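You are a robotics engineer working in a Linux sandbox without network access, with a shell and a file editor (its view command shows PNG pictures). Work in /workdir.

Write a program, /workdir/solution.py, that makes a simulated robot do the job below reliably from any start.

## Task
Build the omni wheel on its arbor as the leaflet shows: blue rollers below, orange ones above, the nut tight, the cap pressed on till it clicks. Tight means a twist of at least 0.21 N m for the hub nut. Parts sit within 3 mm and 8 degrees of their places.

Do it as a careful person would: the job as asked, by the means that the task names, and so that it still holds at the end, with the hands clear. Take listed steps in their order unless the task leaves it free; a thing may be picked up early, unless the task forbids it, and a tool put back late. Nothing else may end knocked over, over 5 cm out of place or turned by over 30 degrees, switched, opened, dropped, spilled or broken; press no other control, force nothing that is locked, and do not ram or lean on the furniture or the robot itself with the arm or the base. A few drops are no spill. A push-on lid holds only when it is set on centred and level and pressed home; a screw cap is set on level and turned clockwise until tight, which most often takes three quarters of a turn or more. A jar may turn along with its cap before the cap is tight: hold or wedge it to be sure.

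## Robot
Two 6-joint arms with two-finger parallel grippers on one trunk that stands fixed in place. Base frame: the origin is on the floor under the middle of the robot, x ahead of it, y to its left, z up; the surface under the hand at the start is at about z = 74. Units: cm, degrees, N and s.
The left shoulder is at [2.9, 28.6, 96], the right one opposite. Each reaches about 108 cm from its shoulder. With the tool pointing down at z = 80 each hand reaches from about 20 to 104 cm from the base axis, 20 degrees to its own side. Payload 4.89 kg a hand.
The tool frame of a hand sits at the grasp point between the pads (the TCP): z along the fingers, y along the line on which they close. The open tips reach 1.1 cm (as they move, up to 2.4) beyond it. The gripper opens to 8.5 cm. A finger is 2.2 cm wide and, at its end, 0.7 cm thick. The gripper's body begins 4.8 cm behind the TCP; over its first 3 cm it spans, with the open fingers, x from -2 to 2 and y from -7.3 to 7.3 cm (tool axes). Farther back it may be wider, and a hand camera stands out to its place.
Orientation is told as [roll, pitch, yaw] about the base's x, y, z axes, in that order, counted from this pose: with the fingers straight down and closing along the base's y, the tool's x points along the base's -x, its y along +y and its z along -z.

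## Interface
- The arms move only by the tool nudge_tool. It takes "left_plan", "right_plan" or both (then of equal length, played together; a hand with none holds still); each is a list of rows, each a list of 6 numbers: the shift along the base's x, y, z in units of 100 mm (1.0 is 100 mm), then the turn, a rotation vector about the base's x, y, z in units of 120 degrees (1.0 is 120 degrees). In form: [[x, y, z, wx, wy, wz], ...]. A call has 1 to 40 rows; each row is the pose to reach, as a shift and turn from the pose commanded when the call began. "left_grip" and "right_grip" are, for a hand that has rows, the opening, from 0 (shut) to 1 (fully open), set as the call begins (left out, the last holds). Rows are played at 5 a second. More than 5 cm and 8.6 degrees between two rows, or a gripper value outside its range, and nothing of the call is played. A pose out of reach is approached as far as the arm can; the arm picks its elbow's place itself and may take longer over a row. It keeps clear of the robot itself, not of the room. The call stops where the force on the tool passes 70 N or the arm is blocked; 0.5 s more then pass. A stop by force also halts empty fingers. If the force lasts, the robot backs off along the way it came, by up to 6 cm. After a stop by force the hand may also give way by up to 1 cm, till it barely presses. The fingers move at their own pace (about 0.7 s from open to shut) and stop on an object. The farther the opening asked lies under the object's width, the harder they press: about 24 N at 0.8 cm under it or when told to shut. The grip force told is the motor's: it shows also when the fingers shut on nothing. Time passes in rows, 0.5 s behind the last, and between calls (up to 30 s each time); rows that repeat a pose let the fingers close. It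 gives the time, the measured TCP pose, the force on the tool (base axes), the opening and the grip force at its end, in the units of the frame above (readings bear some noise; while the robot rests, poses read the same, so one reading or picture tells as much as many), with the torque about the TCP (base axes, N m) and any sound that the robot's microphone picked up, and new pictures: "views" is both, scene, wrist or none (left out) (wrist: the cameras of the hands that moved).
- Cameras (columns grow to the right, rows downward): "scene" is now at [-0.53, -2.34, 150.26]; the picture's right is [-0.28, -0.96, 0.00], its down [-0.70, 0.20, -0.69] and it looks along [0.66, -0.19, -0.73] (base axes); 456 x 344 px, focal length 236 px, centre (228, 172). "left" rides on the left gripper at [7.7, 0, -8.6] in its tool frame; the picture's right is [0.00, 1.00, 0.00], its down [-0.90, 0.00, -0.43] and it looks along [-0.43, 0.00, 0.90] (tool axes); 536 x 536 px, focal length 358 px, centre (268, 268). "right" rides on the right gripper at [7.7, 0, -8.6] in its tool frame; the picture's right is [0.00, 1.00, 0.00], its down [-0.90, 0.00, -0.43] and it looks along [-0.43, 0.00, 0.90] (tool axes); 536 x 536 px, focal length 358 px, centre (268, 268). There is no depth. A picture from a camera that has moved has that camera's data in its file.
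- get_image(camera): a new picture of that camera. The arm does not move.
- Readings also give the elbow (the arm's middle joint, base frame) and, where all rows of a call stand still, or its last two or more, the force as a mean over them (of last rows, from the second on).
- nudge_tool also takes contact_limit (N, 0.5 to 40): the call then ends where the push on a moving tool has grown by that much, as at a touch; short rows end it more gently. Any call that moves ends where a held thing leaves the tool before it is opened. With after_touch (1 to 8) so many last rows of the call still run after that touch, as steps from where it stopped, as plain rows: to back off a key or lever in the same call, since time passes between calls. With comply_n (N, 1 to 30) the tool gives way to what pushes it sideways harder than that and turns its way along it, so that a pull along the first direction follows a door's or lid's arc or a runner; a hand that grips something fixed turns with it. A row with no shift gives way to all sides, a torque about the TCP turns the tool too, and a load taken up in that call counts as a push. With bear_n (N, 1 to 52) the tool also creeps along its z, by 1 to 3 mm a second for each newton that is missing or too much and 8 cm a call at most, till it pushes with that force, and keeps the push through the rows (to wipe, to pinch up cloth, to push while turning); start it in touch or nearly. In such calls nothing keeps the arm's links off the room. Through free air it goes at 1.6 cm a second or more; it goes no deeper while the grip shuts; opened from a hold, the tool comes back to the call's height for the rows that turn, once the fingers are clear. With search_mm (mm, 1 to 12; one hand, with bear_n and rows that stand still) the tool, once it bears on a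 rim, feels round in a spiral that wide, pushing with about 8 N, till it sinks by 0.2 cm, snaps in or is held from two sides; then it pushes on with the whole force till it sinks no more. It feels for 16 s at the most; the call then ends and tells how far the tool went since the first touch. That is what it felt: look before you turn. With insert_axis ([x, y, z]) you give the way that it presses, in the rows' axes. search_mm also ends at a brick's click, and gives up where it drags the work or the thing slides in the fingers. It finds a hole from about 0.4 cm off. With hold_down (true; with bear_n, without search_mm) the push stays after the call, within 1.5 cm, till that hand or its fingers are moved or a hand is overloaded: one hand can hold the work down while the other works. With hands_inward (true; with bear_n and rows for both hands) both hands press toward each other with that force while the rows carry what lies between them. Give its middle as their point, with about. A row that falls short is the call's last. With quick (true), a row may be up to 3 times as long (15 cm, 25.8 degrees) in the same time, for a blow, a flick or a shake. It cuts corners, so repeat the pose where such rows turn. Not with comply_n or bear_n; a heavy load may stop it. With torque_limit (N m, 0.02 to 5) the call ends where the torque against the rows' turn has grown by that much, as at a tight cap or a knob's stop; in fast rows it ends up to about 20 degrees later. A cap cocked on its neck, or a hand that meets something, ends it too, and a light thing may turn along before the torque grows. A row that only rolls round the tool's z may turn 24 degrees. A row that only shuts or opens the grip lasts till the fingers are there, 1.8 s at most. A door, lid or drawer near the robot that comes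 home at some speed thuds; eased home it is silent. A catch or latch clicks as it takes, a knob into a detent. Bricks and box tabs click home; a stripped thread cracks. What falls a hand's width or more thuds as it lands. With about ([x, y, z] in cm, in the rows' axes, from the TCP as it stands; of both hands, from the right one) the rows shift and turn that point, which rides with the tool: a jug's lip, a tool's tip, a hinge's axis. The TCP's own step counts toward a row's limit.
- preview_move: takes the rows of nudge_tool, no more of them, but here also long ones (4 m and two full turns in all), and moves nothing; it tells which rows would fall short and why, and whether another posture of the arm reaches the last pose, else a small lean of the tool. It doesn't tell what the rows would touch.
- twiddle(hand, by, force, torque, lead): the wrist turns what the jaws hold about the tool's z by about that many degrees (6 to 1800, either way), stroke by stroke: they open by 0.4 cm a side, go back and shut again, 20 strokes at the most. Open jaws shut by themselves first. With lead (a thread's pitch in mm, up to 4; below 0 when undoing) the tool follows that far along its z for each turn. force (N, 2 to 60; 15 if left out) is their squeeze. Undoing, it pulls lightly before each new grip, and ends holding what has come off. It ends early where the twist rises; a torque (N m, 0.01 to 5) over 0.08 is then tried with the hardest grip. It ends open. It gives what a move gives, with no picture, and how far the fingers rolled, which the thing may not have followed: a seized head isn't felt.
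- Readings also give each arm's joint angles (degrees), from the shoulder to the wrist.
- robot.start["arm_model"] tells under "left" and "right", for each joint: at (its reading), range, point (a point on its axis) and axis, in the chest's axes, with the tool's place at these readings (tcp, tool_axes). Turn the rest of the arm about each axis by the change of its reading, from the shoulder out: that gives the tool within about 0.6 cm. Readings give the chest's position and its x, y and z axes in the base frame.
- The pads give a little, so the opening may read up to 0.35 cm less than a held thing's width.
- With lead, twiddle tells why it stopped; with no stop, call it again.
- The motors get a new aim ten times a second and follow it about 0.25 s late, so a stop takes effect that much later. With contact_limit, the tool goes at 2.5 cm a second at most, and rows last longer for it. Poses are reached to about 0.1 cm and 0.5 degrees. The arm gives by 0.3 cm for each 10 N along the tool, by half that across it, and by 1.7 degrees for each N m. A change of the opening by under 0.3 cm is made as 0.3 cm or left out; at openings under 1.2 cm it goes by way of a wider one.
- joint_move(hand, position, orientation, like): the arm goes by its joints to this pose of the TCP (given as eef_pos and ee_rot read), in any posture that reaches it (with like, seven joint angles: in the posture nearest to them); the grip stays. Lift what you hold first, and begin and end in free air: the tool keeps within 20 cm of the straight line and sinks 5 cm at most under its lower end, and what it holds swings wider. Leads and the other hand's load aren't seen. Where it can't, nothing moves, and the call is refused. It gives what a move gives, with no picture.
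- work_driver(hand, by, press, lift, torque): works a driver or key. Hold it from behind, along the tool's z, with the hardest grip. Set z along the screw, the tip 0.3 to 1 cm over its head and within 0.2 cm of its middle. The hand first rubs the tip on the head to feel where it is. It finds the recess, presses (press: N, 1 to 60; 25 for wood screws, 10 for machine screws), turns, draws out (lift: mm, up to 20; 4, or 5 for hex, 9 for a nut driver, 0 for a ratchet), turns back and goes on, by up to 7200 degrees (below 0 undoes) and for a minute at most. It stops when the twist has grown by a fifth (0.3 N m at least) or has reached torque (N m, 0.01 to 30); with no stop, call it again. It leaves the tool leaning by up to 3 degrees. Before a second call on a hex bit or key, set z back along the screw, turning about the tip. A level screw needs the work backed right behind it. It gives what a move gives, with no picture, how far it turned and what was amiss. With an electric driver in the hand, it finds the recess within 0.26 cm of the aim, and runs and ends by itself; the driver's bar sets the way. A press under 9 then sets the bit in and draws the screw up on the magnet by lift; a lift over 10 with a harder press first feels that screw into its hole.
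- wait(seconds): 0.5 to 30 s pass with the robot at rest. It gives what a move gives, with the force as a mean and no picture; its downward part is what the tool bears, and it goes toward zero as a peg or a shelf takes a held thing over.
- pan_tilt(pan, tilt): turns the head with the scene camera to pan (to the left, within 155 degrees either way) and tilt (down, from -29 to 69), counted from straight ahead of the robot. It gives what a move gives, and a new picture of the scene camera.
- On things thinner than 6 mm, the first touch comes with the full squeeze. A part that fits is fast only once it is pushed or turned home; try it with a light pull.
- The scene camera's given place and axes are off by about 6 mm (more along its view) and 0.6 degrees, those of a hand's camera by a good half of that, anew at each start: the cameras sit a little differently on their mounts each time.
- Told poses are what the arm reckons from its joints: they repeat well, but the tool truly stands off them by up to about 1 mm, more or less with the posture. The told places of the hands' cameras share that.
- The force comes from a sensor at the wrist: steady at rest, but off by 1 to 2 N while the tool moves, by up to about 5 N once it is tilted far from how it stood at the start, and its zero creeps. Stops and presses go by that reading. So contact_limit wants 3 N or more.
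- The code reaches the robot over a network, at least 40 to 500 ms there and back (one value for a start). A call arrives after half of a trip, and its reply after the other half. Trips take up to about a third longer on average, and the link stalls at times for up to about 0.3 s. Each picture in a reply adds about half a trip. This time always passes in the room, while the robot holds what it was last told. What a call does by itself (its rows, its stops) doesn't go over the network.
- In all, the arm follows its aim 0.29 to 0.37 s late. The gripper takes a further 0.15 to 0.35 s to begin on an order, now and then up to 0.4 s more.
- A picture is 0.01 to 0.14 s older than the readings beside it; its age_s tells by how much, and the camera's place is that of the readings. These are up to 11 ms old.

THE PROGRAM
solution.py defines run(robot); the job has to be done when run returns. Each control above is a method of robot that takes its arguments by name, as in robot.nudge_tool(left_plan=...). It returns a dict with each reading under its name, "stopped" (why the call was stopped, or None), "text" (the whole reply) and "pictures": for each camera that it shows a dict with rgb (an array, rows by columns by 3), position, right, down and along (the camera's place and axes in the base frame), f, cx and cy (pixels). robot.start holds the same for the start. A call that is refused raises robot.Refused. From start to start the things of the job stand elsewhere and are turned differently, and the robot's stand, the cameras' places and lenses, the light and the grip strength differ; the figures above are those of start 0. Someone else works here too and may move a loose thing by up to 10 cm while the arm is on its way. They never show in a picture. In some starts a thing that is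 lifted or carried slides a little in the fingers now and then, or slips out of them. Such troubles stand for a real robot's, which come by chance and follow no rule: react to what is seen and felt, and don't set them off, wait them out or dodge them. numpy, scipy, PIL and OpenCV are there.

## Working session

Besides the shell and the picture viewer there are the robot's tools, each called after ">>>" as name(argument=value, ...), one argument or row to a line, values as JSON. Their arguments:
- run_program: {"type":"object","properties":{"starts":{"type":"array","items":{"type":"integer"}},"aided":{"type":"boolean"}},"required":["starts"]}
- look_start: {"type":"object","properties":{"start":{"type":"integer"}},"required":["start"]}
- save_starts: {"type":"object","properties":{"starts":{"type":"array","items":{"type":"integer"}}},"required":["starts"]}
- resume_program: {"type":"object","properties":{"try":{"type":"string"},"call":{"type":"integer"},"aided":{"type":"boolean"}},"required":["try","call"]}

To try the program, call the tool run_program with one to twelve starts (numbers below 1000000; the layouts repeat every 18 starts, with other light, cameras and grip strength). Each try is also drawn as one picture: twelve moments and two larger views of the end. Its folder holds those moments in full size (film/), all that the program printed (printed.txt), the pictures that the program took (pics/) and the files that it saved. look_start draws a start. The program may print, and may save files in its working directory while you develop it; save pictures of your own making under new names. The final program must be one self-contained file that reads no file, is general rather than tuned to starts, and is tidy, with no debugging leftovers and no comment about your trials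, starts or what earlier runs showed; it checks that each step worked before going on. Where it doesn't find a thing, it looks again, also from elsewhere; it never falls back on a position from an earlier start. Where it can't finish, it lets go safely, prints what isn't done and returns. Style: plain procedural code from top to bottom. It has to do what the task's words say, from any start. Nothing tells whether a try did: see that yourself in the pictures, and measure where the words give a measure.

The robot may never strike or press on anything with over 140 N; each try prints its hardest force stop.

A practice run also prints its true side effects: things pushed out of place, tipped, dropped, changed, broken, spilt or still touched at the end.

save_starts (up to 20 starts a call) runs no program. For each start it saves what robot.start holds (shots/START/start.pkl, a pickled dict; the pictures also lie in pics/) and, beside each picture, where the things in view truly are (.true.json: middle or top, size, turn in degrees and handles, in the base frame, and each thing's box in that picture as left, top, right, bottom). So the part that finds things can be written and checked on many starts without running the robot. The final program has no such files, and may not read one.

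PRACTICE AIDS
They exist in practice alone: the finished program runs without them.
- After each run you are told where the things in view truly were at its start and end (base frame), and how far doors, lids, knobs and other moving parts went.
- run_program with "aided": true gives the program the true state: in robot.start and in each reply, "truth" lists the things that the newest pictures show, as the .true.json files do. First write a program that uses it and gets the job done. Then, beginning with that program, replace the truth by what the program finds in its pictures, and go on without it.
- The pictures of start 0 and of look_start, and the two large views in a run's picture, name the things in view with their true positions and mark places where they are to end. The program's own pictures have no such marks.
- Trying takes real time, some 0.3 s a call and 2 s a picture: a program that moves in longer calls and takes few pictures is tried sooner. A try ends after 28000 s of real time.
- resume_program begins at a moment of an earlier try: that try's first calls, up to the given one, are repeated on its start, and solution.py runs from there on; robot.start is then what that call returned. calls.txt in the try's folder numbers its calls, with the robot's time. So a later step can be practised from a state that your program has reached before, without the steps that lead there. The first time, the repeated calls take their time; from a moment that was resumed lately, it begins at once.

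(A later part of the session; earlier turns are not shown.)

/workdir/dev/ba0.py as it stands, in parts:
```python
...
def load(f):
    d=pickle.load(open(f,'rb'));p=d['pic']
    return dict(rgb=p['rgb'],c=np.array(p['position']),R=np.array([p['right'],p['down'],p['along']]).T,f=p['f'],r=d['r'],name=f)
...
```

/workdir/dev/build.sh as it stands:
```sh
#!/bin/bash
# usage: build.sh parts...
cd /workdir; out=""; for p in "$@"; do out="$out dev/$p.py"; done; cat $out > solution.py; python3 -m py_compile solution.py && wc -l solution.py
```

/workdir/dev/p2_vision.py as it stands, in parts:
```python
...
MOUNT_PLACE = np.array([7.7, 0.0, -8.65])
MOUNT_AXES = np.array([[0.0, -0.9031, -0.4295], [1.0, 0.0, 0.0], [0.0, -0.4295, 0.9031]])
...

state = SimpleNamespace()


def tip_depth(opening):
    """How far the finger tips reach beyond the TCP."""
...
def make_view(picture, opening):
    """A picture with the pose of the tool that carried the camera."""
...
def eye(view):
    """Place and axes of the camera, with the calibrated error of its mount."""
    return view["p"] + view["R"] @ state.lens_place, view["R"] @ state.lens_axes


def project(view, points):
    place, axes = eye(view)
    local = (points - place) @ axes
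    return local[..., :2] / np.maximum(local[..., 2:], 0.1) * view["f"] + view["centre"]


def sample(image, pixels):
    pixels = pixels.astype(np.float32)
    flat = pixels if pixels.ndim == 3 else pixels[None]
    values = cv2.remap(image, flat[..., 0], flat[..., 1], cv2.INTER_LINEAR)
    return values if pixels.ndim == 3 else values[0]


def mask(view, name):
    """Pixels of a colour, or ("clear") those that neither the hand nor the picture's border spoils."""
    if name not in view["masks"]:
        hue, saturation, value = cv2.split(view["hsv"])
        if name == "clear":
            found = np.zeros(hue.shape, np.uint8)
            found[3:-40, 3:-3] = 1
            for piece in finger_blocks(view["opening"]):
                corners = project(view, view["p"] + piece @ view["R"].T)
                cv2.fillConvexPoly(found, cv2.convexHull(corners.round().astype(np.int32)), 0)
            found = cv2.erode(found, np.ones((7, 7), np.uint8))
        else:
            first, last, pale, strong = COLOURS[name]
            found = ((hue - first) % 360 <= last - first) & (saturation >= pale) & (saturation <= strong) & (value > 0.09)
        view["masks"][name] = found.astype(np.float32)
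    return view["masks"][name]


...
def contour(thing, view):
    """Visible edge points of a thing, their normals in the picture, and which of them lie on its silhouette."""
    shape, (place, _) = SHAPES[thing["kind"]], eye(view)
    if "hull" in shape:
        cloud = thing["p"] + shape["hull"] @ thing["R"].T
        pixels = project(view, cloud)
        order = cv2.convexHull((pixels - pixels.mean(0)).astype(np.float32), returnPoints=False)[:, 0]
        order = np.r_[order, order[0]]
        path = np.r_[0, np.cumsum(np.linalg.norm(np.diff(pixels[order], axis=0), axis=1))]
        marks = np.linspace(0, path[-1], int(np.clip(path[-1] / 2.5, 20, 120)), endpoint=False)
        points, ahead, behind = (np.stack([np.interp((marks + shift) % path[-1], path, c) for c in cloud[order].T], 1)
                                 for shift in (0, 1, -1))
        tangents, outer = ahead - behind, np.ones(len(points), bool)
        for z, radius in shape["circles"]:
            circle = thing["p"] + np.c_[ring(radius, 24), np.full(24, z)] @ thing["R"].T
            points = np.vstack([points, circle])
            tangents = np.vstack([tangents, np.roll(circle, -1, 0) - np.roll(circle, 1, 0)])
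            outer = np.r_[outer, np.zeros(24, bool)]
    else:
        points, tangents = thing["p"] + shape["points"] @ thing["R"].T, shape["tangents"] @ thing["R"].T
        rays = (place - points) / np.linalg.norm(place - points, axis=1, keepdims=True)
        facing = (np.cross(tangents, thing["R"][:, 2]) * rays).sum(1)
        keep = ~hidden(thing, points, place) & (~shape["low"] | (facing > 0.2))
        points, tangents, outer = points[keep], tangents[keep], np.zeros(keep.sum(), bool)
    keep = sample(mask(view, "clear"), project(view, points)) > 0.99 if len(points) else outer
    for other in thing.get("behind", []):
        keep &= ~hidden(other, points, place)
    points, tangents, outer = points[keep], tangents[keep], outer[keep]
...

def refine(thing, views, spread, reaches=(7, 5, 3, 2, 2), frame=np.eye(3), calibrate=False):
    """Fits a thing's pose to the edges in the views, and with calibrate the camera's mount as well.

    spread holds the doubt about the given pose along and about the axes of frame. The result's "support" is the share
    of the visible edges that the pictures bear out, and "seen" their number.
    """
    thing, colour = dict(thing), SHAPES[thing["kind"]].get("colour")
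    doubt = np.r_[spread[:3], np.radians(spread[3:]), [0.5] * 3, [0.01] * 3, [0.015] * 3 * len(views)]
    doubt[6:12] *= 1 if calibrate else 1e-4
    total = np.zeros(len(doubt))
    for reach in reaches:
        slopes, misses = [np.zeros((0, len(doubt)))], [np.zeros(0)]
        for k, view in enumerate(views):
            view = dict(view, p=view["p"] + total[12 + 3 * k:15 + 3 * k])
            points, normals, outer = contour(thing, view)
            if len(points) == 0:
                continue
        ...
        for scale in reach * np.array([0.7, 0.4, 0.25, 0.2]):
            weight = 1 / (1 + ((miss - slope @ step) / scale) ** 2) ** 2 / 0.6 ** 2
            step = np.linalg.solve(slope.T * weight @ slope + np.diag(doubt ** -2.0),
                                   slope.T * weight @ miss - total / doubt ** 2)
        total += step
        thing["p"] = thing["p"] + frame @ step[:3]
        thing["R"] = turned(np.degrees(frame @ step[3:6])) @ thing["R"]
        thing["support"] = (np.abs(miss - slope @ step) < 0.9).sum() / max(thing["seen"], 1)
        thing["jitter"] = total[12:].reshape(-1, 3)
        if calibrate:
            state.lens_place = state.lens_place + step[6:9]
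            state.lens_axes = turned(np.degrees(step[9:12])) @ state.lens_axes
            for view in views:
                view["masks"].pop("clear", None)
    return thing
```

View /workdir/view/a.png

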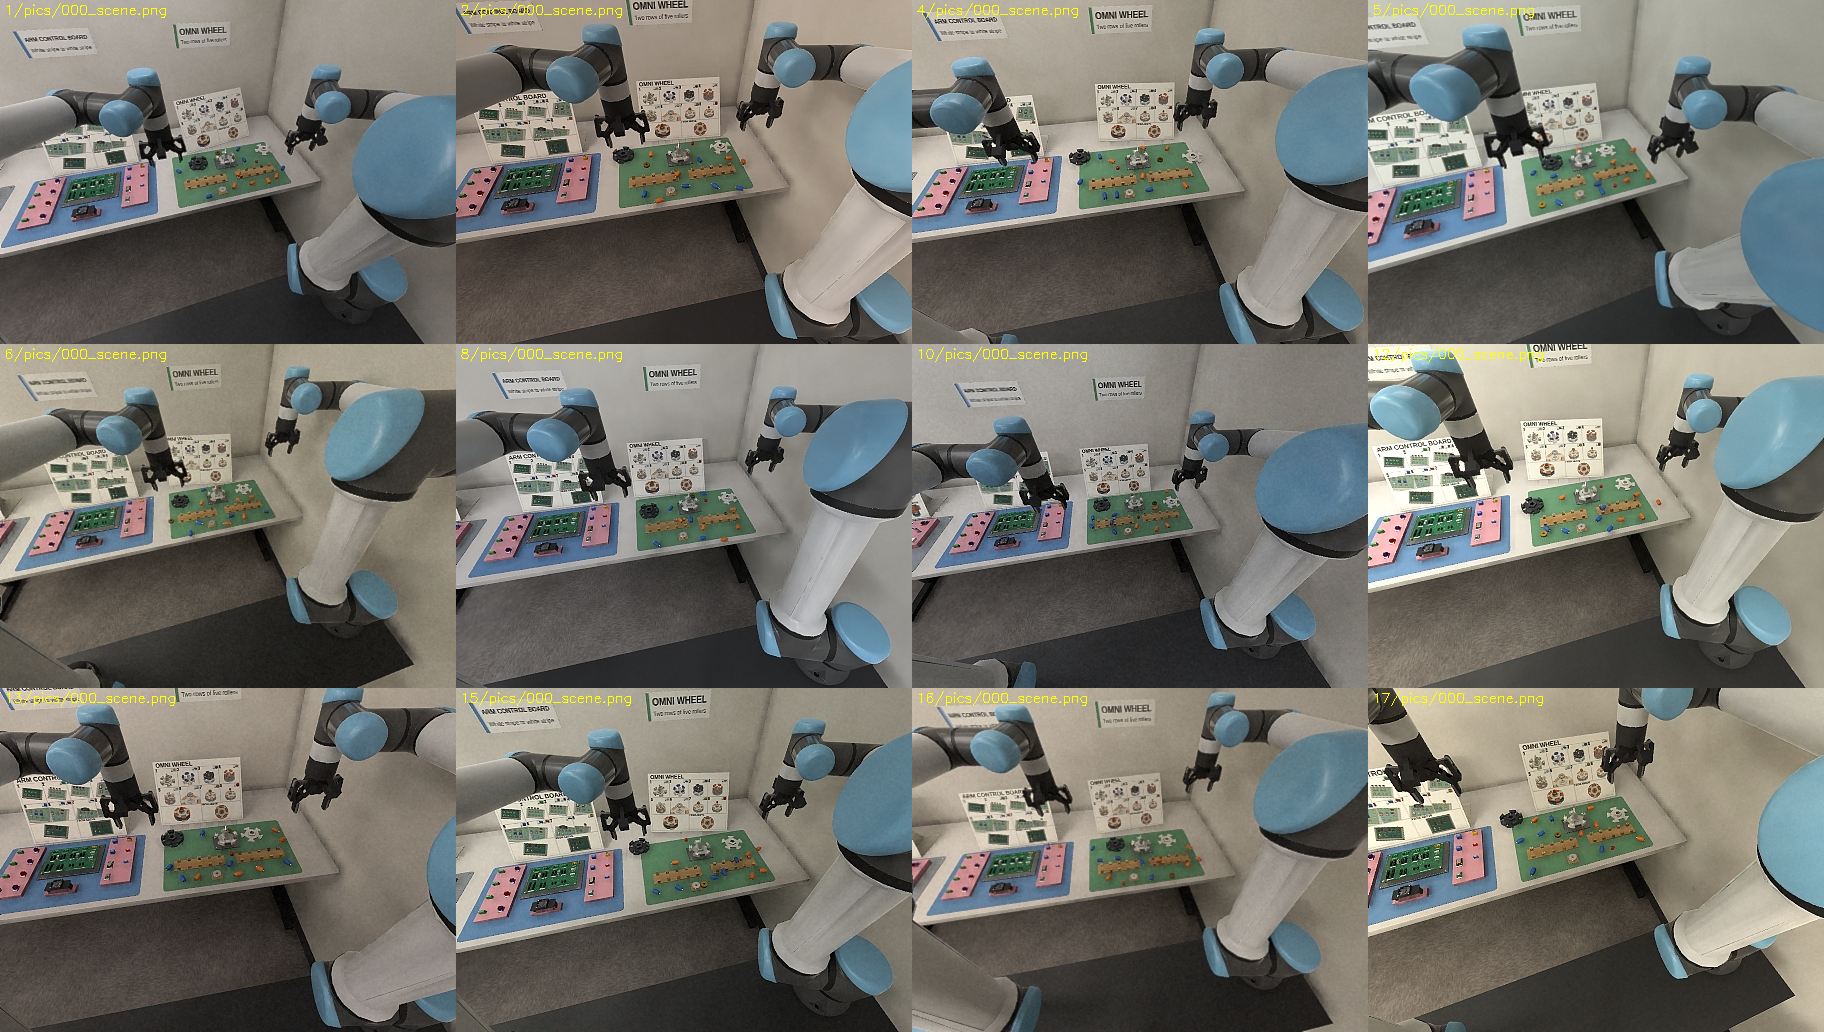

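```bash
cd /workdir; cp dev/p1_shapes.py dev/old_p1.py; cp dev/p2_vision.py dev/old_p2.py; cat > dev/p1_shapes.py <<'EOF'
"""Builds the omni wheel on its arbor with the right hand, guided by that hand's camera and by touch.

Lengths are in cm, angles in degrees, forces in N. A "thing" is a dict with its kind, its place p and its axes R.
"""
from types import SimpleNamespace

import cv2
import numpy as np
from scipy.spatial.transform import Rotation

state = SimpleNamespace()


# ---------------------------------------------------------------- geometry

UP = np.array([0.0, 0.0, 1.0])
LEVEL = np.zeros(3)


def turned(vector):
    """Rotation matrix of a rotation vector in degrees."""
    return Rotation.from_rotvec(np.asarray(vector, float), degrees=True).as_matrix()


def heading(angle):
    return np.array([np.cos(np.radians(angle)), np.sin(np.radians(angle)), 0.0])


def bearing(vector):
    return np.degrees(np.arctan2(vector[1], vector[0]))


def wrapped(angle, period=360):
    return (angle + period / 2) % period - period / 2


def spun(points, angle):
    return np.asarray(points, float) @ turned(angle * UP)[:2, :2].T


def ring(radius, corners=40, start=0.0):
    return np.array([radius * heading(start + 360 * k / corners)[:2] for k in range(corners)])


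def pentagon(apothem):
    return ring(apothem / np.cos(np.radians(36)), 5, 36)


def block(x, y, half_x, half_y):
    return np.array([[x + a * half_x, y + b * half_y] for a, b in ((-1, -1), (1, -1), (1, 1), (-1, 1))])


def lattice(half_x, half_y, step):
    """Level grid of points about the origin, rows along y and columns along x."""
    x, y = np.meshgrid(*(step * np.arange(-int(half / step), int(half / step) + 1) for half in (half_x, half_y)))
    return np.dstack([x, y, 0 * x])


def upright(kind, place, yaw):
    return {"kind": kind, "p": np.array(place, float), "R": turned(yaw * UP)}


def placed(points, thing):
    return thing["p"] + points @ thing["R"].T


def relative(thing, frame):
    return dict(thing, p=(thing["p"] - frame["p"]) @ frame["R"], R=frame["R"].T @ thing["R"])


def absolute(thing, frame):
    return dict(thing, p=placed(thing["p"], frame), R=frame["R"] @ thing["R"])


def apart(thing, other):
    return np.linalg.norm((thing["p"] - other["p"])[:2])


# ---------------------------------------------------------------- the parts

DECK = 2.1             # height of one carrier, which is also the step between the two rows of rollers
SEAT_RADIUS = 4.5      # from the arbor to the axle of a seated roller
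SEAT_DEPTH = 0.45      # from a carrier's top down to that axle
STUD_TOP = 5.95        # from the lower carrier's top up to the end of the stud


def lobe(slot=0.0):
    """Outline of the lobe between the pockets at 0 and 72 degrees, with axle slots of the given half width."""
    notch = [(SEAT_RADIUS + a * slot, b) for a, b in ((-1, 1.57), (-1, 2.18), (1, 2.18), (1, 1.57))] if slot else []
    side = np.array([(3.36, 1.57)] + notch)
    rim = [5.33 * heading(a)[:2] for a in np.linspace(17.13, 54.87, 7)]
    return np.vstack([side, rim, spun(side[::-1] * [1, -1], 72)])


def star(start):
    return np.vstack([spun(lobe(), start + 72 * k) for k in range(5)])


def roller_deck(start, floor):
    """Plate, slotted lobes and hub of a carrier whose top is at height 0 and whose first pocket is at start."""
    layers = ((0.0, floor, -0.6), (0.24, None, -0.15), (0.39, None, 0.0))
    lobes = [(spun(np.vstack([lobe(slot), 4.15 * heading(36)[:2]]), start + 72 * k), bottom, top)
             for k in range(5) for slot, bottom, top in layers]
    return [(spun(pentagon(3.36), start), floor, -1.08), (pentagon(1.75), -1.08, 0.0)] + lobes


def height_in(shape, at):
    index = np.clip(np.round((at[..., :2] + shape["half"]) / shape["cell"]), 0, len(shape["heights"]) - 1).astype(int)
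    return shape["heights"][index[..., 1], index[..., 0]]


def prism_shape(prisms, rest, bore=None, rounded=(), **more):
    """Height map and edge samples of a stack of prisms (outline, bottom, top); rounded ones have no edges."""
    cell, half = 0.04, max(np.abs(outline).max() for outline, _, _ in prisms) + 0.5
    heights = np.full((int(2 * half / cell) + 1,) * 2, -99.0, np.float32)
    holes = [] if bore is None else [(bore, None, -99.0)]
    for outline, _, top in sorted([*prisms, *rounded], key=lambda prism: prism[2]) + holes:
        cv2.fillPoly(heights, [np.round((outline + half) / cell * 16).astype(np.int32)], top, shift=4)
    shape, samples = {"heights": heights, "half": half, "cell": cell, "rest": rest, **more}, []
    for outline, bottom, top in prisms + [(outline[::-1], None, 0.0) for outline, _, _ in holes]:
        for a, b in zip(outline, np.roll(outline, -1, 0)):
            length = np.linalg.norm(b - a)
            along, count = (b - a) / length, max(1, int(length / 0.2))
            for share in (np.arange(count) + 0.5) / count:
                at, out = a + share * (b - a), np.array([along[1], -along[0]])
                beside = height_in(shape, at + 0.1 * out)
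                if beside < top - 0.1 and height_in(shape, at - 0.1 * out) < top + 0.1:
                    samples.append([*at, top, *along, 0, 0])
                if bottom is not None and beside < bottom + 0.1:
                    samples.append([*at, bottom, *along, 0, 1])
    samples, cloud = np.array(samples), lattice(half, half, 0.12).reshape(-1, 3)
    cloud[:, 2] = height_in(shape, cloud)
    return dict(shape, points=samples[:, :3], tangents=samples[:, 3:6], low=samples[:, 6] > 0, cloud=cloud[cloud[:, 2] > -99])


def round_shape(profile, rest, hole=None, **more):
    """A convex solid about its z axis with the profile (z, radius), and a hole in its top face."""
    hull = np.vstack([np.c_[ring(radius, 72), np.full(72, z)] for z, radius in profile])
    cloud = np.vstack([hull * [share, share, 1] for share in np.linspace(0, 1, 12)])
    return {"hull": hull, "cloud": cloud, "hole": hole, "rest": rest, **more}


def roller_shape(colour):
    """A barrel on its axle, which lies along x."""
    hull = round_shape([(z, 1.0 - 0.2 * (z / 1.5) ** 2) for z in np.linspace(-1.5, 1.5, 25)], 0)["hull"][:, ::-1]
    cloud = np.vstack([hull, lattice(2.1, 0.15, 0.1).reshape(-1, 3) + 0.15 * UP])
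    return {"hull": hull, "cloud": cloud, "hole": None, "rest": 1.0, "colour": colour, "yaws": range(0, 180, 12)}


BORE = pentagon(1.01)
POST = [(pentagon(0.97), 0.0, 2.9), (ring(0.45, 12), 2.9, STUD_TOP)]
FORKS = [(block(x, y, 0.45, 0.7), 0.5, 1.85) for x in (-2.1, 2.1) for y in 4.4 * np.arange(-2, 3)]
FIFTH = range(0, 72, 4)
SHAPES = {  # rest is the height of a thing's origin over what it lies on
    "arbor": prism_shape(roller_deck(0, -1.48), 4.05, rounded=POST, yaws=FIFTH),
    "carrier": prism_shape([(star(0), -DECK, 0.65 - DECK)] + roller_deck(36, 0.65 - DECK), DECK, BORE, yaws=FIFTH),
    "cover": prism_shape([(star(36), -1.55, -0.9), (pentagon(1.75), -0.9, 0.0)], 1.55, BORE, yaws=FIFTH),
    "blue": roller_shape("blue"),
    "orange": roller_shape("orange"),
    "washer": round_shape([(-0.3, 1.7), (0.0, 1.7)], 0.3, 0.52),
    "nut": round_shape([(-1.0, 1.48), (0.0, 1.48)], 1.0, 0.5, colour="brass"),
    "cap": round_shape([(-1.35, 0.9), (-0.25, 0.9), (-0.08, 0.82), (0.0, 0.66)], 1.35, colour="red"),
    "rack": prism_shape([(block(0, 0, 2.8, 11.0), 0.0, 0.5)] + FORKS, 0.0, colour="wood", yaws=range(0, 180, 5)),
    "stand": prism_shape([(block(0, 0, 2.2, 2.2), 0.0, 0.4), (ring(0.45, 12), 0.4, 1.7)], 0.0),
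    "foot": prism_shape([(block(0, 0, 4.5, 6.0), 0.0, 0.6)], 0.0),
}
EOF
python3 - <<'EOF'
s=open('/workdir/dev/old_p2.py').read()
s=s.replace('''
state = SimpleNamespace()

''','\n')
s=s.replace('''        cloud = thing["p"] + shape["hull"] @ thing["R"].T
''','''        cloud = placed(shape["hull"], thing)
''')
s=s.replace('''        for z, radius in shape["circles"]:
            circle = thing["p"] + np.c_[ring(radius, 24), np.full(24, z)] @ thing["R"].T
''','''        if shape["hole"]:
            circle = placed(np.c_[ring(shape["hole"], 24), np.zeros(24)], thing)
''')
s=s.replace('''thing["p"] + shape["points"] @ thing["R"].T,''','''placed(shape["points"], thing),''')
s=s.replace('view["p"] + piece @ view["R"].T','placed(piece, view)')
s=s.replace('''def refine(thing, views, spread, reaches=(7, 5, 3, 2, 2), frame=np.eye(3), calibrate=False):''','''def refine(thing, views, spread, reaches=(7, 5, 3, 2, 2), calibrate=False):''')
s=s.replace('''spread holds the doubt about the given pose along and about the axes of frame. The''','''spread holds the doubt about the given pose along and about the thing's own axes. The''')
s=s.replace('''    thing, colour = dict(thing), SHAPES[thing["kind"]].get("colour")
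''','''    thing, frame, colour = dict(thing), thing["R"], SHAPES[thing["kind"]].get("colour")
''')
s=s.replace('''    doubt = np.r_[spread[:3], np.radians(spread[3:]), [0.5] * 3, [0.01] * 3, [0.015] * 3 * len(views)]
''','''    doubt = np.r_[spread[:3], np.radians(spread[3:]), [0.5] * 3, [0.01] * 3, [0.015] * 3 * len(views)] + 1e-5
''')
s=s.replace('''        thing["jitter"] = total[12:].reshape(-1, 3)
''','')
s+='''

# ---------------------------------------------------------------- searching

GRID = 0.2


def silhouette(view, things):
    covered = np.zeros(view["rgb"].shape[:2], np.uint8)
    for thing in things:
        outline = project(view, placed(SHAPES[thing["kind"]]["hull"], thing))
        cv2.fillConvexPoly(covered, cv2.convexHull(outline.round().astype(np.int32)), 1)
    return cv2.dilate(covered, np.ones((9, 9), np.uint8))


def lay_out(views, grid, colour):
    """The views as seen from above on a level grid: the share of a colour, or else the edges' doubled directions."""
    total, weight = 0, 0
    for view in views:
        pixels = project(view, grid)
        clear = sample(mask(view, "clear"), pixels)
        if colour:
            seated = silhouette(view, [thing for thing in state.built if thing["kind"] == colour])
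            layer = sample(mask(view, colour) * (1 - seated), pixels)
        else:
            flat = np.log(sample(view["rgb"], pixels) + 12)
            slope = cv2.Sobel(flat, -1, 1, 0) + 1j * cv2.Sobel(flat, -1, 0, 1)
            layer = (slope ** 2).sum(2) / ((np.abs(slope) ** 2).sum(2) + 0.5)
        total, weight = total + clear * layer, weight + clear
    field = total / np.maximum(weight, 1)
    return [cv2.GaussianBlur(part.astype(np.float32), (0, 0), 1.0) for part in (field.real, field.imag)]


def stencil(shape):
    """Points and weights that match a resting thing: its footprint if it has a colour, else its upper edges."""
    if "colour" in shape:
        corners = shape.get("hull", shape["cloud"])
        outline = cv2.convexHull(corners[:, :2].astype(np.float32))
        points = lattice(*np.abs(corners).max(0)[:2] + 1, GRID).reshape(-1, 3) + UP * np.median(corners[:, 2])
        depth = np.array([cv2.pointPolygonTest(outline, tuple(point[:2]), True) for point in points])
        inside, around = depth > 0, (depth < -0.3) & (depth > -0.9)
        return points, inside / inside.sum() - 0.7 * around / around.sum()
    if "hull" in shape:
        points = np.c_[np.vstack([ring(shape["hull"].max(), 48), ring(shape["hole"], 24)]), np.zeros(72)]
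        normals = points[:, 0] + 1j * points[:, 1]
    else:
        points, normals = shape["points"][~shape["low"]], shape["tangents"][~shape["low"]] @ [1j, -1, 0]
    return points, (normals / np.abs(normals)) ** 2 / len(points)


def matches(kind, views, area, lifts):
    """Rough poses of the things of a kind in an area (a frame with half sizes), the best match first."""
    shape = SHAPES[kind]
    colour, (points, weights) = shape.get("colour"), stencil(shape)
    size = int(np.linalg.norm(points[:, :2], axis=1).max() / GRID) + 2
    grid = placed(lattice(*np.add(area["half"], size * GRID), GRID), area)
    levels = np.round(points[:, 2] / 0.8)
    scores, poses = [], []
    for lift in lifts:
        grid[..., 2] = state.floor + lift + shape["rest"]
        fields = {level: lay_out(views, grid + UP * points[levels == level, 2].mean(), colour) for level in set(levels)}
        for yaw in shape.get("yaws", [0]):
            cells, score = np.round(spun(points[:, :2], yaw) / GRID).astype(int) + size, -0.01 * lift
            for level, field in fields.items():
                kernel = np.zeros((2 * size + 1,) * 2, complex)
                np.add.at(kernel, tuple(cells[levels == level].T[::-1]), weights[levels == level])
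                kernel *= 1 if colour else np.exp(2j * np.radians(yaw))
                score += cv2.filter2D(field[0], -1, kernel.real) + (0 if colour else cv2.filter2D(field[1], -1, kernel.imag))
            scores.append(score[size:-size, size:-size])
            poses.append((grid[0, 0, 2], yaw + bearing(area["R"][:, 0])))
    best, which, grid = np.max(scores, 0), np.argmax(scores, 0), grid[size:-size, size:-size]
    found = []
    while len(found) < 8 and best.max() > (0.3 if colour else 0.12):
        at = np.unravel_index(best.argmax(), best.shape)
        height, yaw = poses[which[at]]
        found.append(dict(upright(kind, [*grid[at][:2], height], yaw), score=best[at]))
        best[np.linalg.norm(grid - grid[at], axis=2) < 0.75 * size * GRID] = 0
    return found
'''
open('/workdir/dev/p2_vision.py','w').write(s)
EOF
cat > dev/p3_motion.py <<'EOF'


# ---------------------------------------------------------------- moving

DOWN = np.diag([-1.0, 1.0, -1.0])
REACH = 81.0           # greatest distance from the shoulder to the first joint of the wrist
MAX_YAW = 130


def attitude(yaw, lean=LEVEL):
    """Tool axes: fingers down, turned by yaw, then leaned by a level rotation vector."""
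    return turned(lean) @ turned(yaw * UP) @ DOWN


def lean_and_yaw(axes):
    pivot = np.cross(-UP, axes[:, 2])
    lean = pivot / max(np.linalg.norm(pivot), 1e-9) * np.degrees(np.arccos(min(1.0, -axes[2, 2])))
    return lean, bearing(-(turned(-lean) @ axes)[:, 0])


def stretch(pose):
    """Distance from the shoulder to the wrist that a tool pose needs."""
    wrist = pose["p"] - 24.2 * pose["R"][:, 2] - state.shoulder
    across = heading(bearing(wrist) - np.degrees(np.arcsin(13.3 / np.linalg.norm(wrist[:2]))) + 90)
    link = np.cross(across, pose["R"][:, 2])
    return np.linalg.norm(wrist + 10 * link / np.linalg.norm(link) - 13.3 * across)


def within_reach(pose, pivot):
    """The pose, leaned about pivot toward the robot as far as the arm's reach demands."""
    lean = turned(heading(bearing(pivot - state.shoulder) - 90))
    for _ in range(40):
        if stretch(pose) > REACH:
            pose = {"p": pivot + lean @ (pose["p"] - pivot), "R": lean @ pose["R"]}
    return pose


def shifted(pose, shift):
    return dict(pose, p=pose["p"] + shift)


def reading(name):
    return np.array(state.reply["right_" + name], float)


def read_pose():
    return {"p": reading("eef_pos"), "R": Rotation.from_euler("xyz", reading("ee_rot"), degrees=True).as_matrix() @ DOWN}


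def between(first, last, pace):
    """Poses that lead from first to last in even steps, without turning the wrist through its end."""
    first, last = (np.hstack([pose["p"], *lean_and_yaw(pose["R"])]) for pose in (first, last))
    turn = np.linalg.norm((last - first)[3:6]) + abs(last[6] - first[6])
    count = int(max(1, np.ceil(np.linalg.norm((last - first)[:3]) / pace), np.ceil(turn / 8)))
    return [{"p": row[:3], "R": attitude(row[6], row[3:6])} for row in np.linspace(first, last, count + 1)[1:]]


def move(*poses, pace=4.0, opening=None, rest=0, **options):
    """Leads the tool through the poses at pace cm a row; tells whether it got there."""
    path = [state.tool]
    for pose in poses:
        path += between(path[-1], pose, pace)
    path = path[1:] + path[-1:] * rest
    if opening is not None:
        options["right_grip"] = opening / 8.5
    while path:
        start, part, path = state.tool, path[:30], path[30:]
        rows = [[*(pose["p"] - start["p"]) / 10, *Rotation.from_matrix(pose["R"] @ start["R"].T).as_rotvec(degrees=True) / 120]
                for pose in part]
        state.reply = state.robot.nudge_tool(right_plan=rows, **dict(options, views="none") if path else options)
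        state.tool, line = part[-1], part[-1]["p"] - start["p"]
        if state.reply["stopped"] and "contact_limit" in options:
            state.tool = shifted(start, line * (line @ (reading("eef_pos") - start["p"])) / (line @ line))
            return False
        if state.reply["stopped"] or "out of reach" in state.reply["text"]:
            state.tool = read_pose()
            return False
    return True


def look(*poses, **options):
    """Moves, then takes a picture with the hand's camera, whose place also corrects the reckoned pose."""
    move(*poses, rest=1, views="wrist", **options)
    view = make_view(state.reply["pictures"]["right"], float(reading("opening")))
    drift = view["p"] - state.tool["p"]
    state.tool = shifted(state.tool, drift - 0.75 * np.clip(drift, -0.15, 0.15))
    return view


def viewpoint(target, distance, yaw, lean=LEVEL):
    """Tool pose from which the camera sees target a little off the picture's middle, away from the fingers."""
    axes = attitude(yaw, lean)
    return within_reach({"p": target - axes @ (MOUNT_PLACE + distance * np.array([-0.28, 0.0, 0.96])), "R": axes}, target)
EOF
cat > dev/xc.py <<'EOF'

import pickle
np.set_printoptions(suppress=True,linewidth=170,precision=3)
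def overlay(view,things,zoom=2,half=None):
    im=cv2.resize(np.clip(view['rgb'],0,255).astype(np.uint8),None,fx=zoom,fy=zoom,interpolation=cv2.INTER_CUBIC)
    for t in things:
        pts,n,o=contour(t,view)
        for u in project(view,pts): cv2.circle(im,tuple(np.round(((u+.5)*zoom-.5)*8).astype(int)),7,(255,0,255),-1,cv2.LINE_AA,3)
    if half:
        c=((project(view,things[0]['p'])+.5)*zoom).astype(int);h=int(half*zoom)
        im=cv2.copyMakeBorder(im,h,h,h,h,0);c=np.clip(c,0,536*zoom-1);im=im[c[1]:c[1]+2*h,c[0]:c[0]+2*h]
    return im
def show(t): return '%s p %s x %s z %s yaw %.1f sup %.2f n %d sc %.2f'%(t['kind'],t['p'].round(3),t['R'][:,0].round(3),t['R'][:,2].round(3),bearing(t['R'][:,0]),t.get('support',-1),t.get('seen',-1),t.get('score',-1))
def sheet(ims,cols,out='view/a.png'):
    ims=list(ims)
    while len(ims)%cols: ims.append(ims[0]*0)
    cv2.imwrite(out,np.vstack([np.hstack(ims[i:i+cols]) for i in range(0,len(ims),cols)])[...,::-1])
EOF
cat > dev/t8.py <<'EOF'
import time
t0=time.time()
for f in ('p1_shapes','p2_vision','p3_motion','xc'): exec(open(f'dev/{f}.py').read())
print(time.time()-t0,{k:(len(v.get('points',[])),len(v['cloud'])) for k,v in SHAPES.items()})
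T=pickle.load(open('dev/truth.pkl','rb'));ims=[]
for s in range(18):
    pic=pickle.load(open(f'shots/{s}/start.pkl','rb'))['pictures']['scene']
    grid=lattice(50,80,0.5)+[75,0,74]
    local=(grid-pic['position'])@np.array([pic['right'],pic['down'],pic['along']]).T
    flat=sample(pic['rgb'].astype(np.float32),local[...,:2]/local[...,2:]*pic['f']+[pic['cx'],pic['cy']])
    m=mask({'hsv':cv2.cvtColor(flat/255,cv2.COLOR_RGB2HSV),'masks':{}},'mat')
    n,lab,st,ce=cv2.connectedComponentsWithStats(cv2.morphologyEx(m.astype(np.uint8),cv2.MORPH_OPEN,np.ones((3,3))))
    k=1+st[1:,4].argmax();r=cv2.minAreaRect(grid[lab==k][:,:2].astype(np.float32))
    w=[t for t in T[s] if t['name']=='hub washer'][0]['centre']
    print(s,np.sort(st[1:,4])[::-1][:3],np.round(np.array(r[0])-w[:2],1),np.round(r[1],1),round(r[2],1))
    flat[lab==k,0]=255;ims.append(flat.astype(np.uint8))
sheet(ims,9)
EOF
python3 dev/t8.py
```

```text
0.7641005516052246 {'arbor': (747, 4225), 'carrier': (1058, 5544), 'cover': (585, 3948), 'blue': (0, 1929), 'orange': (0, 1929), 'washer': (0, 1728), 'nut': (0, 1728), 'cap': (0, 3456), 'rack': (964, 8601), 'stand': (200, 1369), 'foot': (420, 7500)}
0 [5677  452  103] [15.8 -5.5] [58.  36.5] 90.0
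1 [5378  745  276] [15.2 -6.8] [57.5 36.5] 90.0
2 [5441  912  271] [14.2 -7.8] [36.5 58.5] 0.0
3 [5578  910  190] [14.5 -7.8] [58.5 37. ] 90.0
4 [5565  824  155] [14.6 -8.3] [57.6 36.3] 89.3
5 [5176  859  275] [13.  -5.8] [56.5 35. ] 90.0
6 [5584 1015  317] [16.5 -8.5] [59. 38.] 90.0
7 [5780  923  127] [16.5 -7.5] [59. 37.] 90.0
8 [5158  755  276] [12.8 -7.5] [35.5 57. ] 0.0
9 [5415  689  277] [13. -6.] [57. 36.] 90.0
10 [5267  804  232] [14.5 -6.8] [57.5 36. ] 90.0
11 [5603  389  248] [12.5 -6.2] [57.5 36. ] 90.0
12 [5766  753  287] [15.  -7.2] [58.5 37. ] 90.0
13 [5292  918  276] [15.  -6.5] [36.7 58.4] 0.7
14 [5653  282  257] [14.8 -6. ] [37.1 58.8] 0.7
15 [5745  452  290] [12.  -7.5] [58. 36.] 90.0
16 [5401 1053  246] [14.8 -6.5] [58.  36.5] 90.0
17 [5108  922  255] [11.2 -5.2] [34.5 56.5] 0.0
```

View /workdir/view/a.png

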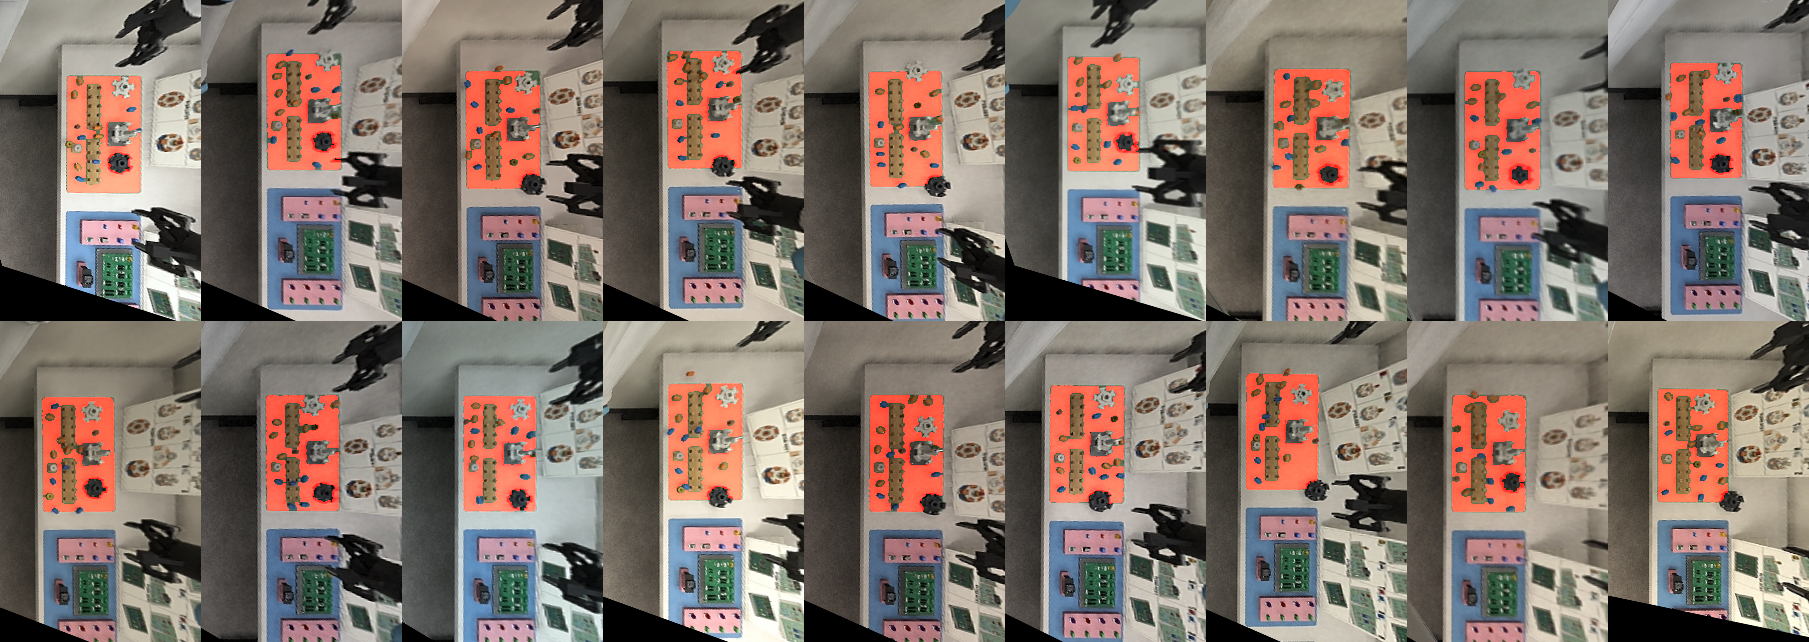

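```bash
cd /workdir; cat > dev/p4_survey.py <<'EOF'


# ---------------------------------------------------------------- the bench

PARTS = {"blue": 5, "carrier": 1, "orange": 5, "cover": 1, "washer": 1, "nut": 1, "cap": 1}
LIFTS = (0.0, 0.6, 1.2)    # how far over the mat a loose part may rest


class Unfinished(Exception):
    """The job cannot be carried on."""


def outline_mat(green, grid):
    """Frame and half sizes of the largest green patch, with x across the bench; None unless it is mat-sized."""
    count, labels, stats, _ = cv2.connectedComponentsWithStats(cv2.morphologyEx(np.uint8(green), cv2.MORPH_OPEN, np.ones((3, 3))))
    if count < 2:
        return None
    points = grid[labels == 1 + stats[1:, cv2.CC_STAT_AREA].argmax()]
    middle, _, angle = cv2.minAreaRect(points[:, :2].astype(np.float32))
    mat = upright("mat", [*middle, state.floor], wrapped(angle, 90))
    mat["half"] = np.abs((points - mat["p"]) @ mat["R"]).max(0)[:2]
    return mat if mat["half"].min() > 10 else None


def find_mat():
    """Finds the green mat roughly with the head camera."""
    for pan in (None, -20, 10, -45, 40):
        reply = state.robot.start if pan is None else state.robot.pan_tilt(pan=pan, tilt=46)
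        picture, grid = reply["pictures"]["scene"], lattice(50, 80, 0.5) + [75, 0, state.floor]
        local = (grid - picture["position"]) @ np.array([picture["right"], picture["down"], picture["along"]]).T
        pixels = local[..., :2] / np.maximum(local[..., 2:], 1) * picture["f"] + [picture["cx"], picture["cy"]]
        hsv = cv2.cvtColor(sample(picture["rgb"].astype(np.float32), pixels) / 255, cv2.COLOR_RGB2HSV)
        state.mat = outline_mat(mask({"hsv": hsv, "masks": {}}, "mat"), grid)
        if state.mat:
            return
    raise Unfinished("the mat was not found")


def overview(yaw=0):
    """Pictures of the whole mat and the bench around it."""
    x, y = state.mat["half"] * [0.5, 0.72]
    targets = placed(np.array([(-x, -y, 0), (-x, 0, 0), (-x, y, 0), (x, y, 0), (x, 0, 0), (x, -y, 0)]), state.mat)
    poses = [viewpoint(target, 35, yaw) for target in targets]
    move(within_reach(shifted(state.tool, UP * max(0, state.floor + 17 - state.tool["p"][2])), state.tool["p"]), opening=8.5)
    return [look(pose) for pose in poses]


def recognise(kind, views, area, lifts=LIFTS):
    """The things of a kind whose edges the views bear out, the best match first."""
    found = []
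    for thing in matches(kind, views, area, lifts):
        if not found or thing["score"] > 0.55 * found[0]["score"]:
            thing = refine(thing, views, doubt_about(kind), (9, 6, 4, 3, 2))
            if thing["support"] > 0.4 and thing["seen"] > 15:
                found.append(thing)
    return found


def doubt_about(kind):
    if kind in ("blue", "orange"):
        return [0.5, 0.5, 0.5, 0, 6, 10]
    return [0.5, 0.5, 0.5, 2, 2, 5 if "yaws" in SHAPES[kind] else 0]


def find_wheel():
    """Finds the lower carrier on its arbor and, from several sides of it, how the camera sits on the hand."""
    for yaw in (0, 30, -30):
        views = overview(yaw)
        grid = placed(lattice(*state.mat["half"] + 10, GRID), state.mat)
        state.mat = outline_mat(lay_out(views, grid, "mat")[0] > 0.5, grid) or state.mat
        for wheel in matches("arbor", views, state.mat, [0.0])[:2]:
            sides = [(0, 15), (0, -20), (-65, 0), (-125, -20), (-90, 18), (65, 0), (125, -20), (90, 18)]
            close = [look(viewpoint(wheel["p"], 23, yaw, pitch * heading(yaw - 90))) for yaw, pitch in sides]
            state.lens_place, state.lens_axes = MOUNT_PLACE, MOUNT_AXES
            wheel = refine(wheel, close[:2], [0.7, 0.7, 0.7, 0, 0, 4], (14, 10, 7, 5))
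            state.wheel = refine(wheel, close, [1, 1, 1, 0, 0, 4], (20, 14, 10, 7, 5, 3, 2, 2), calibrate=True)
            if state.wheel["support"] > 0.5:
                state.floor = state.mat["p"][2] = state.wheel["p"][2] - SHAPES["arbor"]["rest"]
                return views
    raise Unfinished("the lower carrier was not found on its arbor")


def take_stock(views, margin=7):
    """Notes where the loose parts and the fixtures are."""
    area = dict(shifted(state.mat, -state.mat["R"][:, 0]), half=state.mat["half"] + [margin / 2, margin])
    state.loose = []
    for kind, count in PARTS.items():
        missing = count - sum(thing["kind"] == kind for thing in state.built)
        found = recognise(kind, views, area) if missing else []
        state.loose += [thing for thing in found if apart(thing, state.wheel) > 5][:missing]
EOF
cat > dev/x4.py <<'EOF'

def run(robot):
    state.robot,state.reply=robot,robot.start
    state.tool=read_pose();state.floor=74.2;state.built=[]
    state.shoulder=np.add(robot.start['chest position'],np.array(robot.start['chest axes']).T@robot.start['arm_model']['right']['point'][0])
    state.lens_place, state.lens_axes = MOUNT_PLACE, MOUNT_AXES
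    dy=40-robot.start['left_eef_pos'][1]
    robot.nudge_tool(left_plan=[[0,dy/10*k/10,0,0,0,0] for k in range(1,11)])
    global make_view
    mv=make_view;P=[]
    def make_view(p,o): P.append((p,o));return mv(p,o)
    import time;t0=time.time()
    find_mat();m0=state.mat
    try:
        views=find_wheel()
        print(show(state.wheel),state.lens_place-MOUNT_PLACE,Rotation.from_matrix(state.lens_axes@MOUNT_AXES.T).as_rotvec(degrees=True),state.mat['p'],state.mat['half'],time.time()-t0)
    finally: pickle.dump((P,m0),open('P.pkl','wb'))
EOF
dev/build.sh p1_shapes p2_vision p3_motion p4_survey xc x4
```

```text
640 solution.py
```

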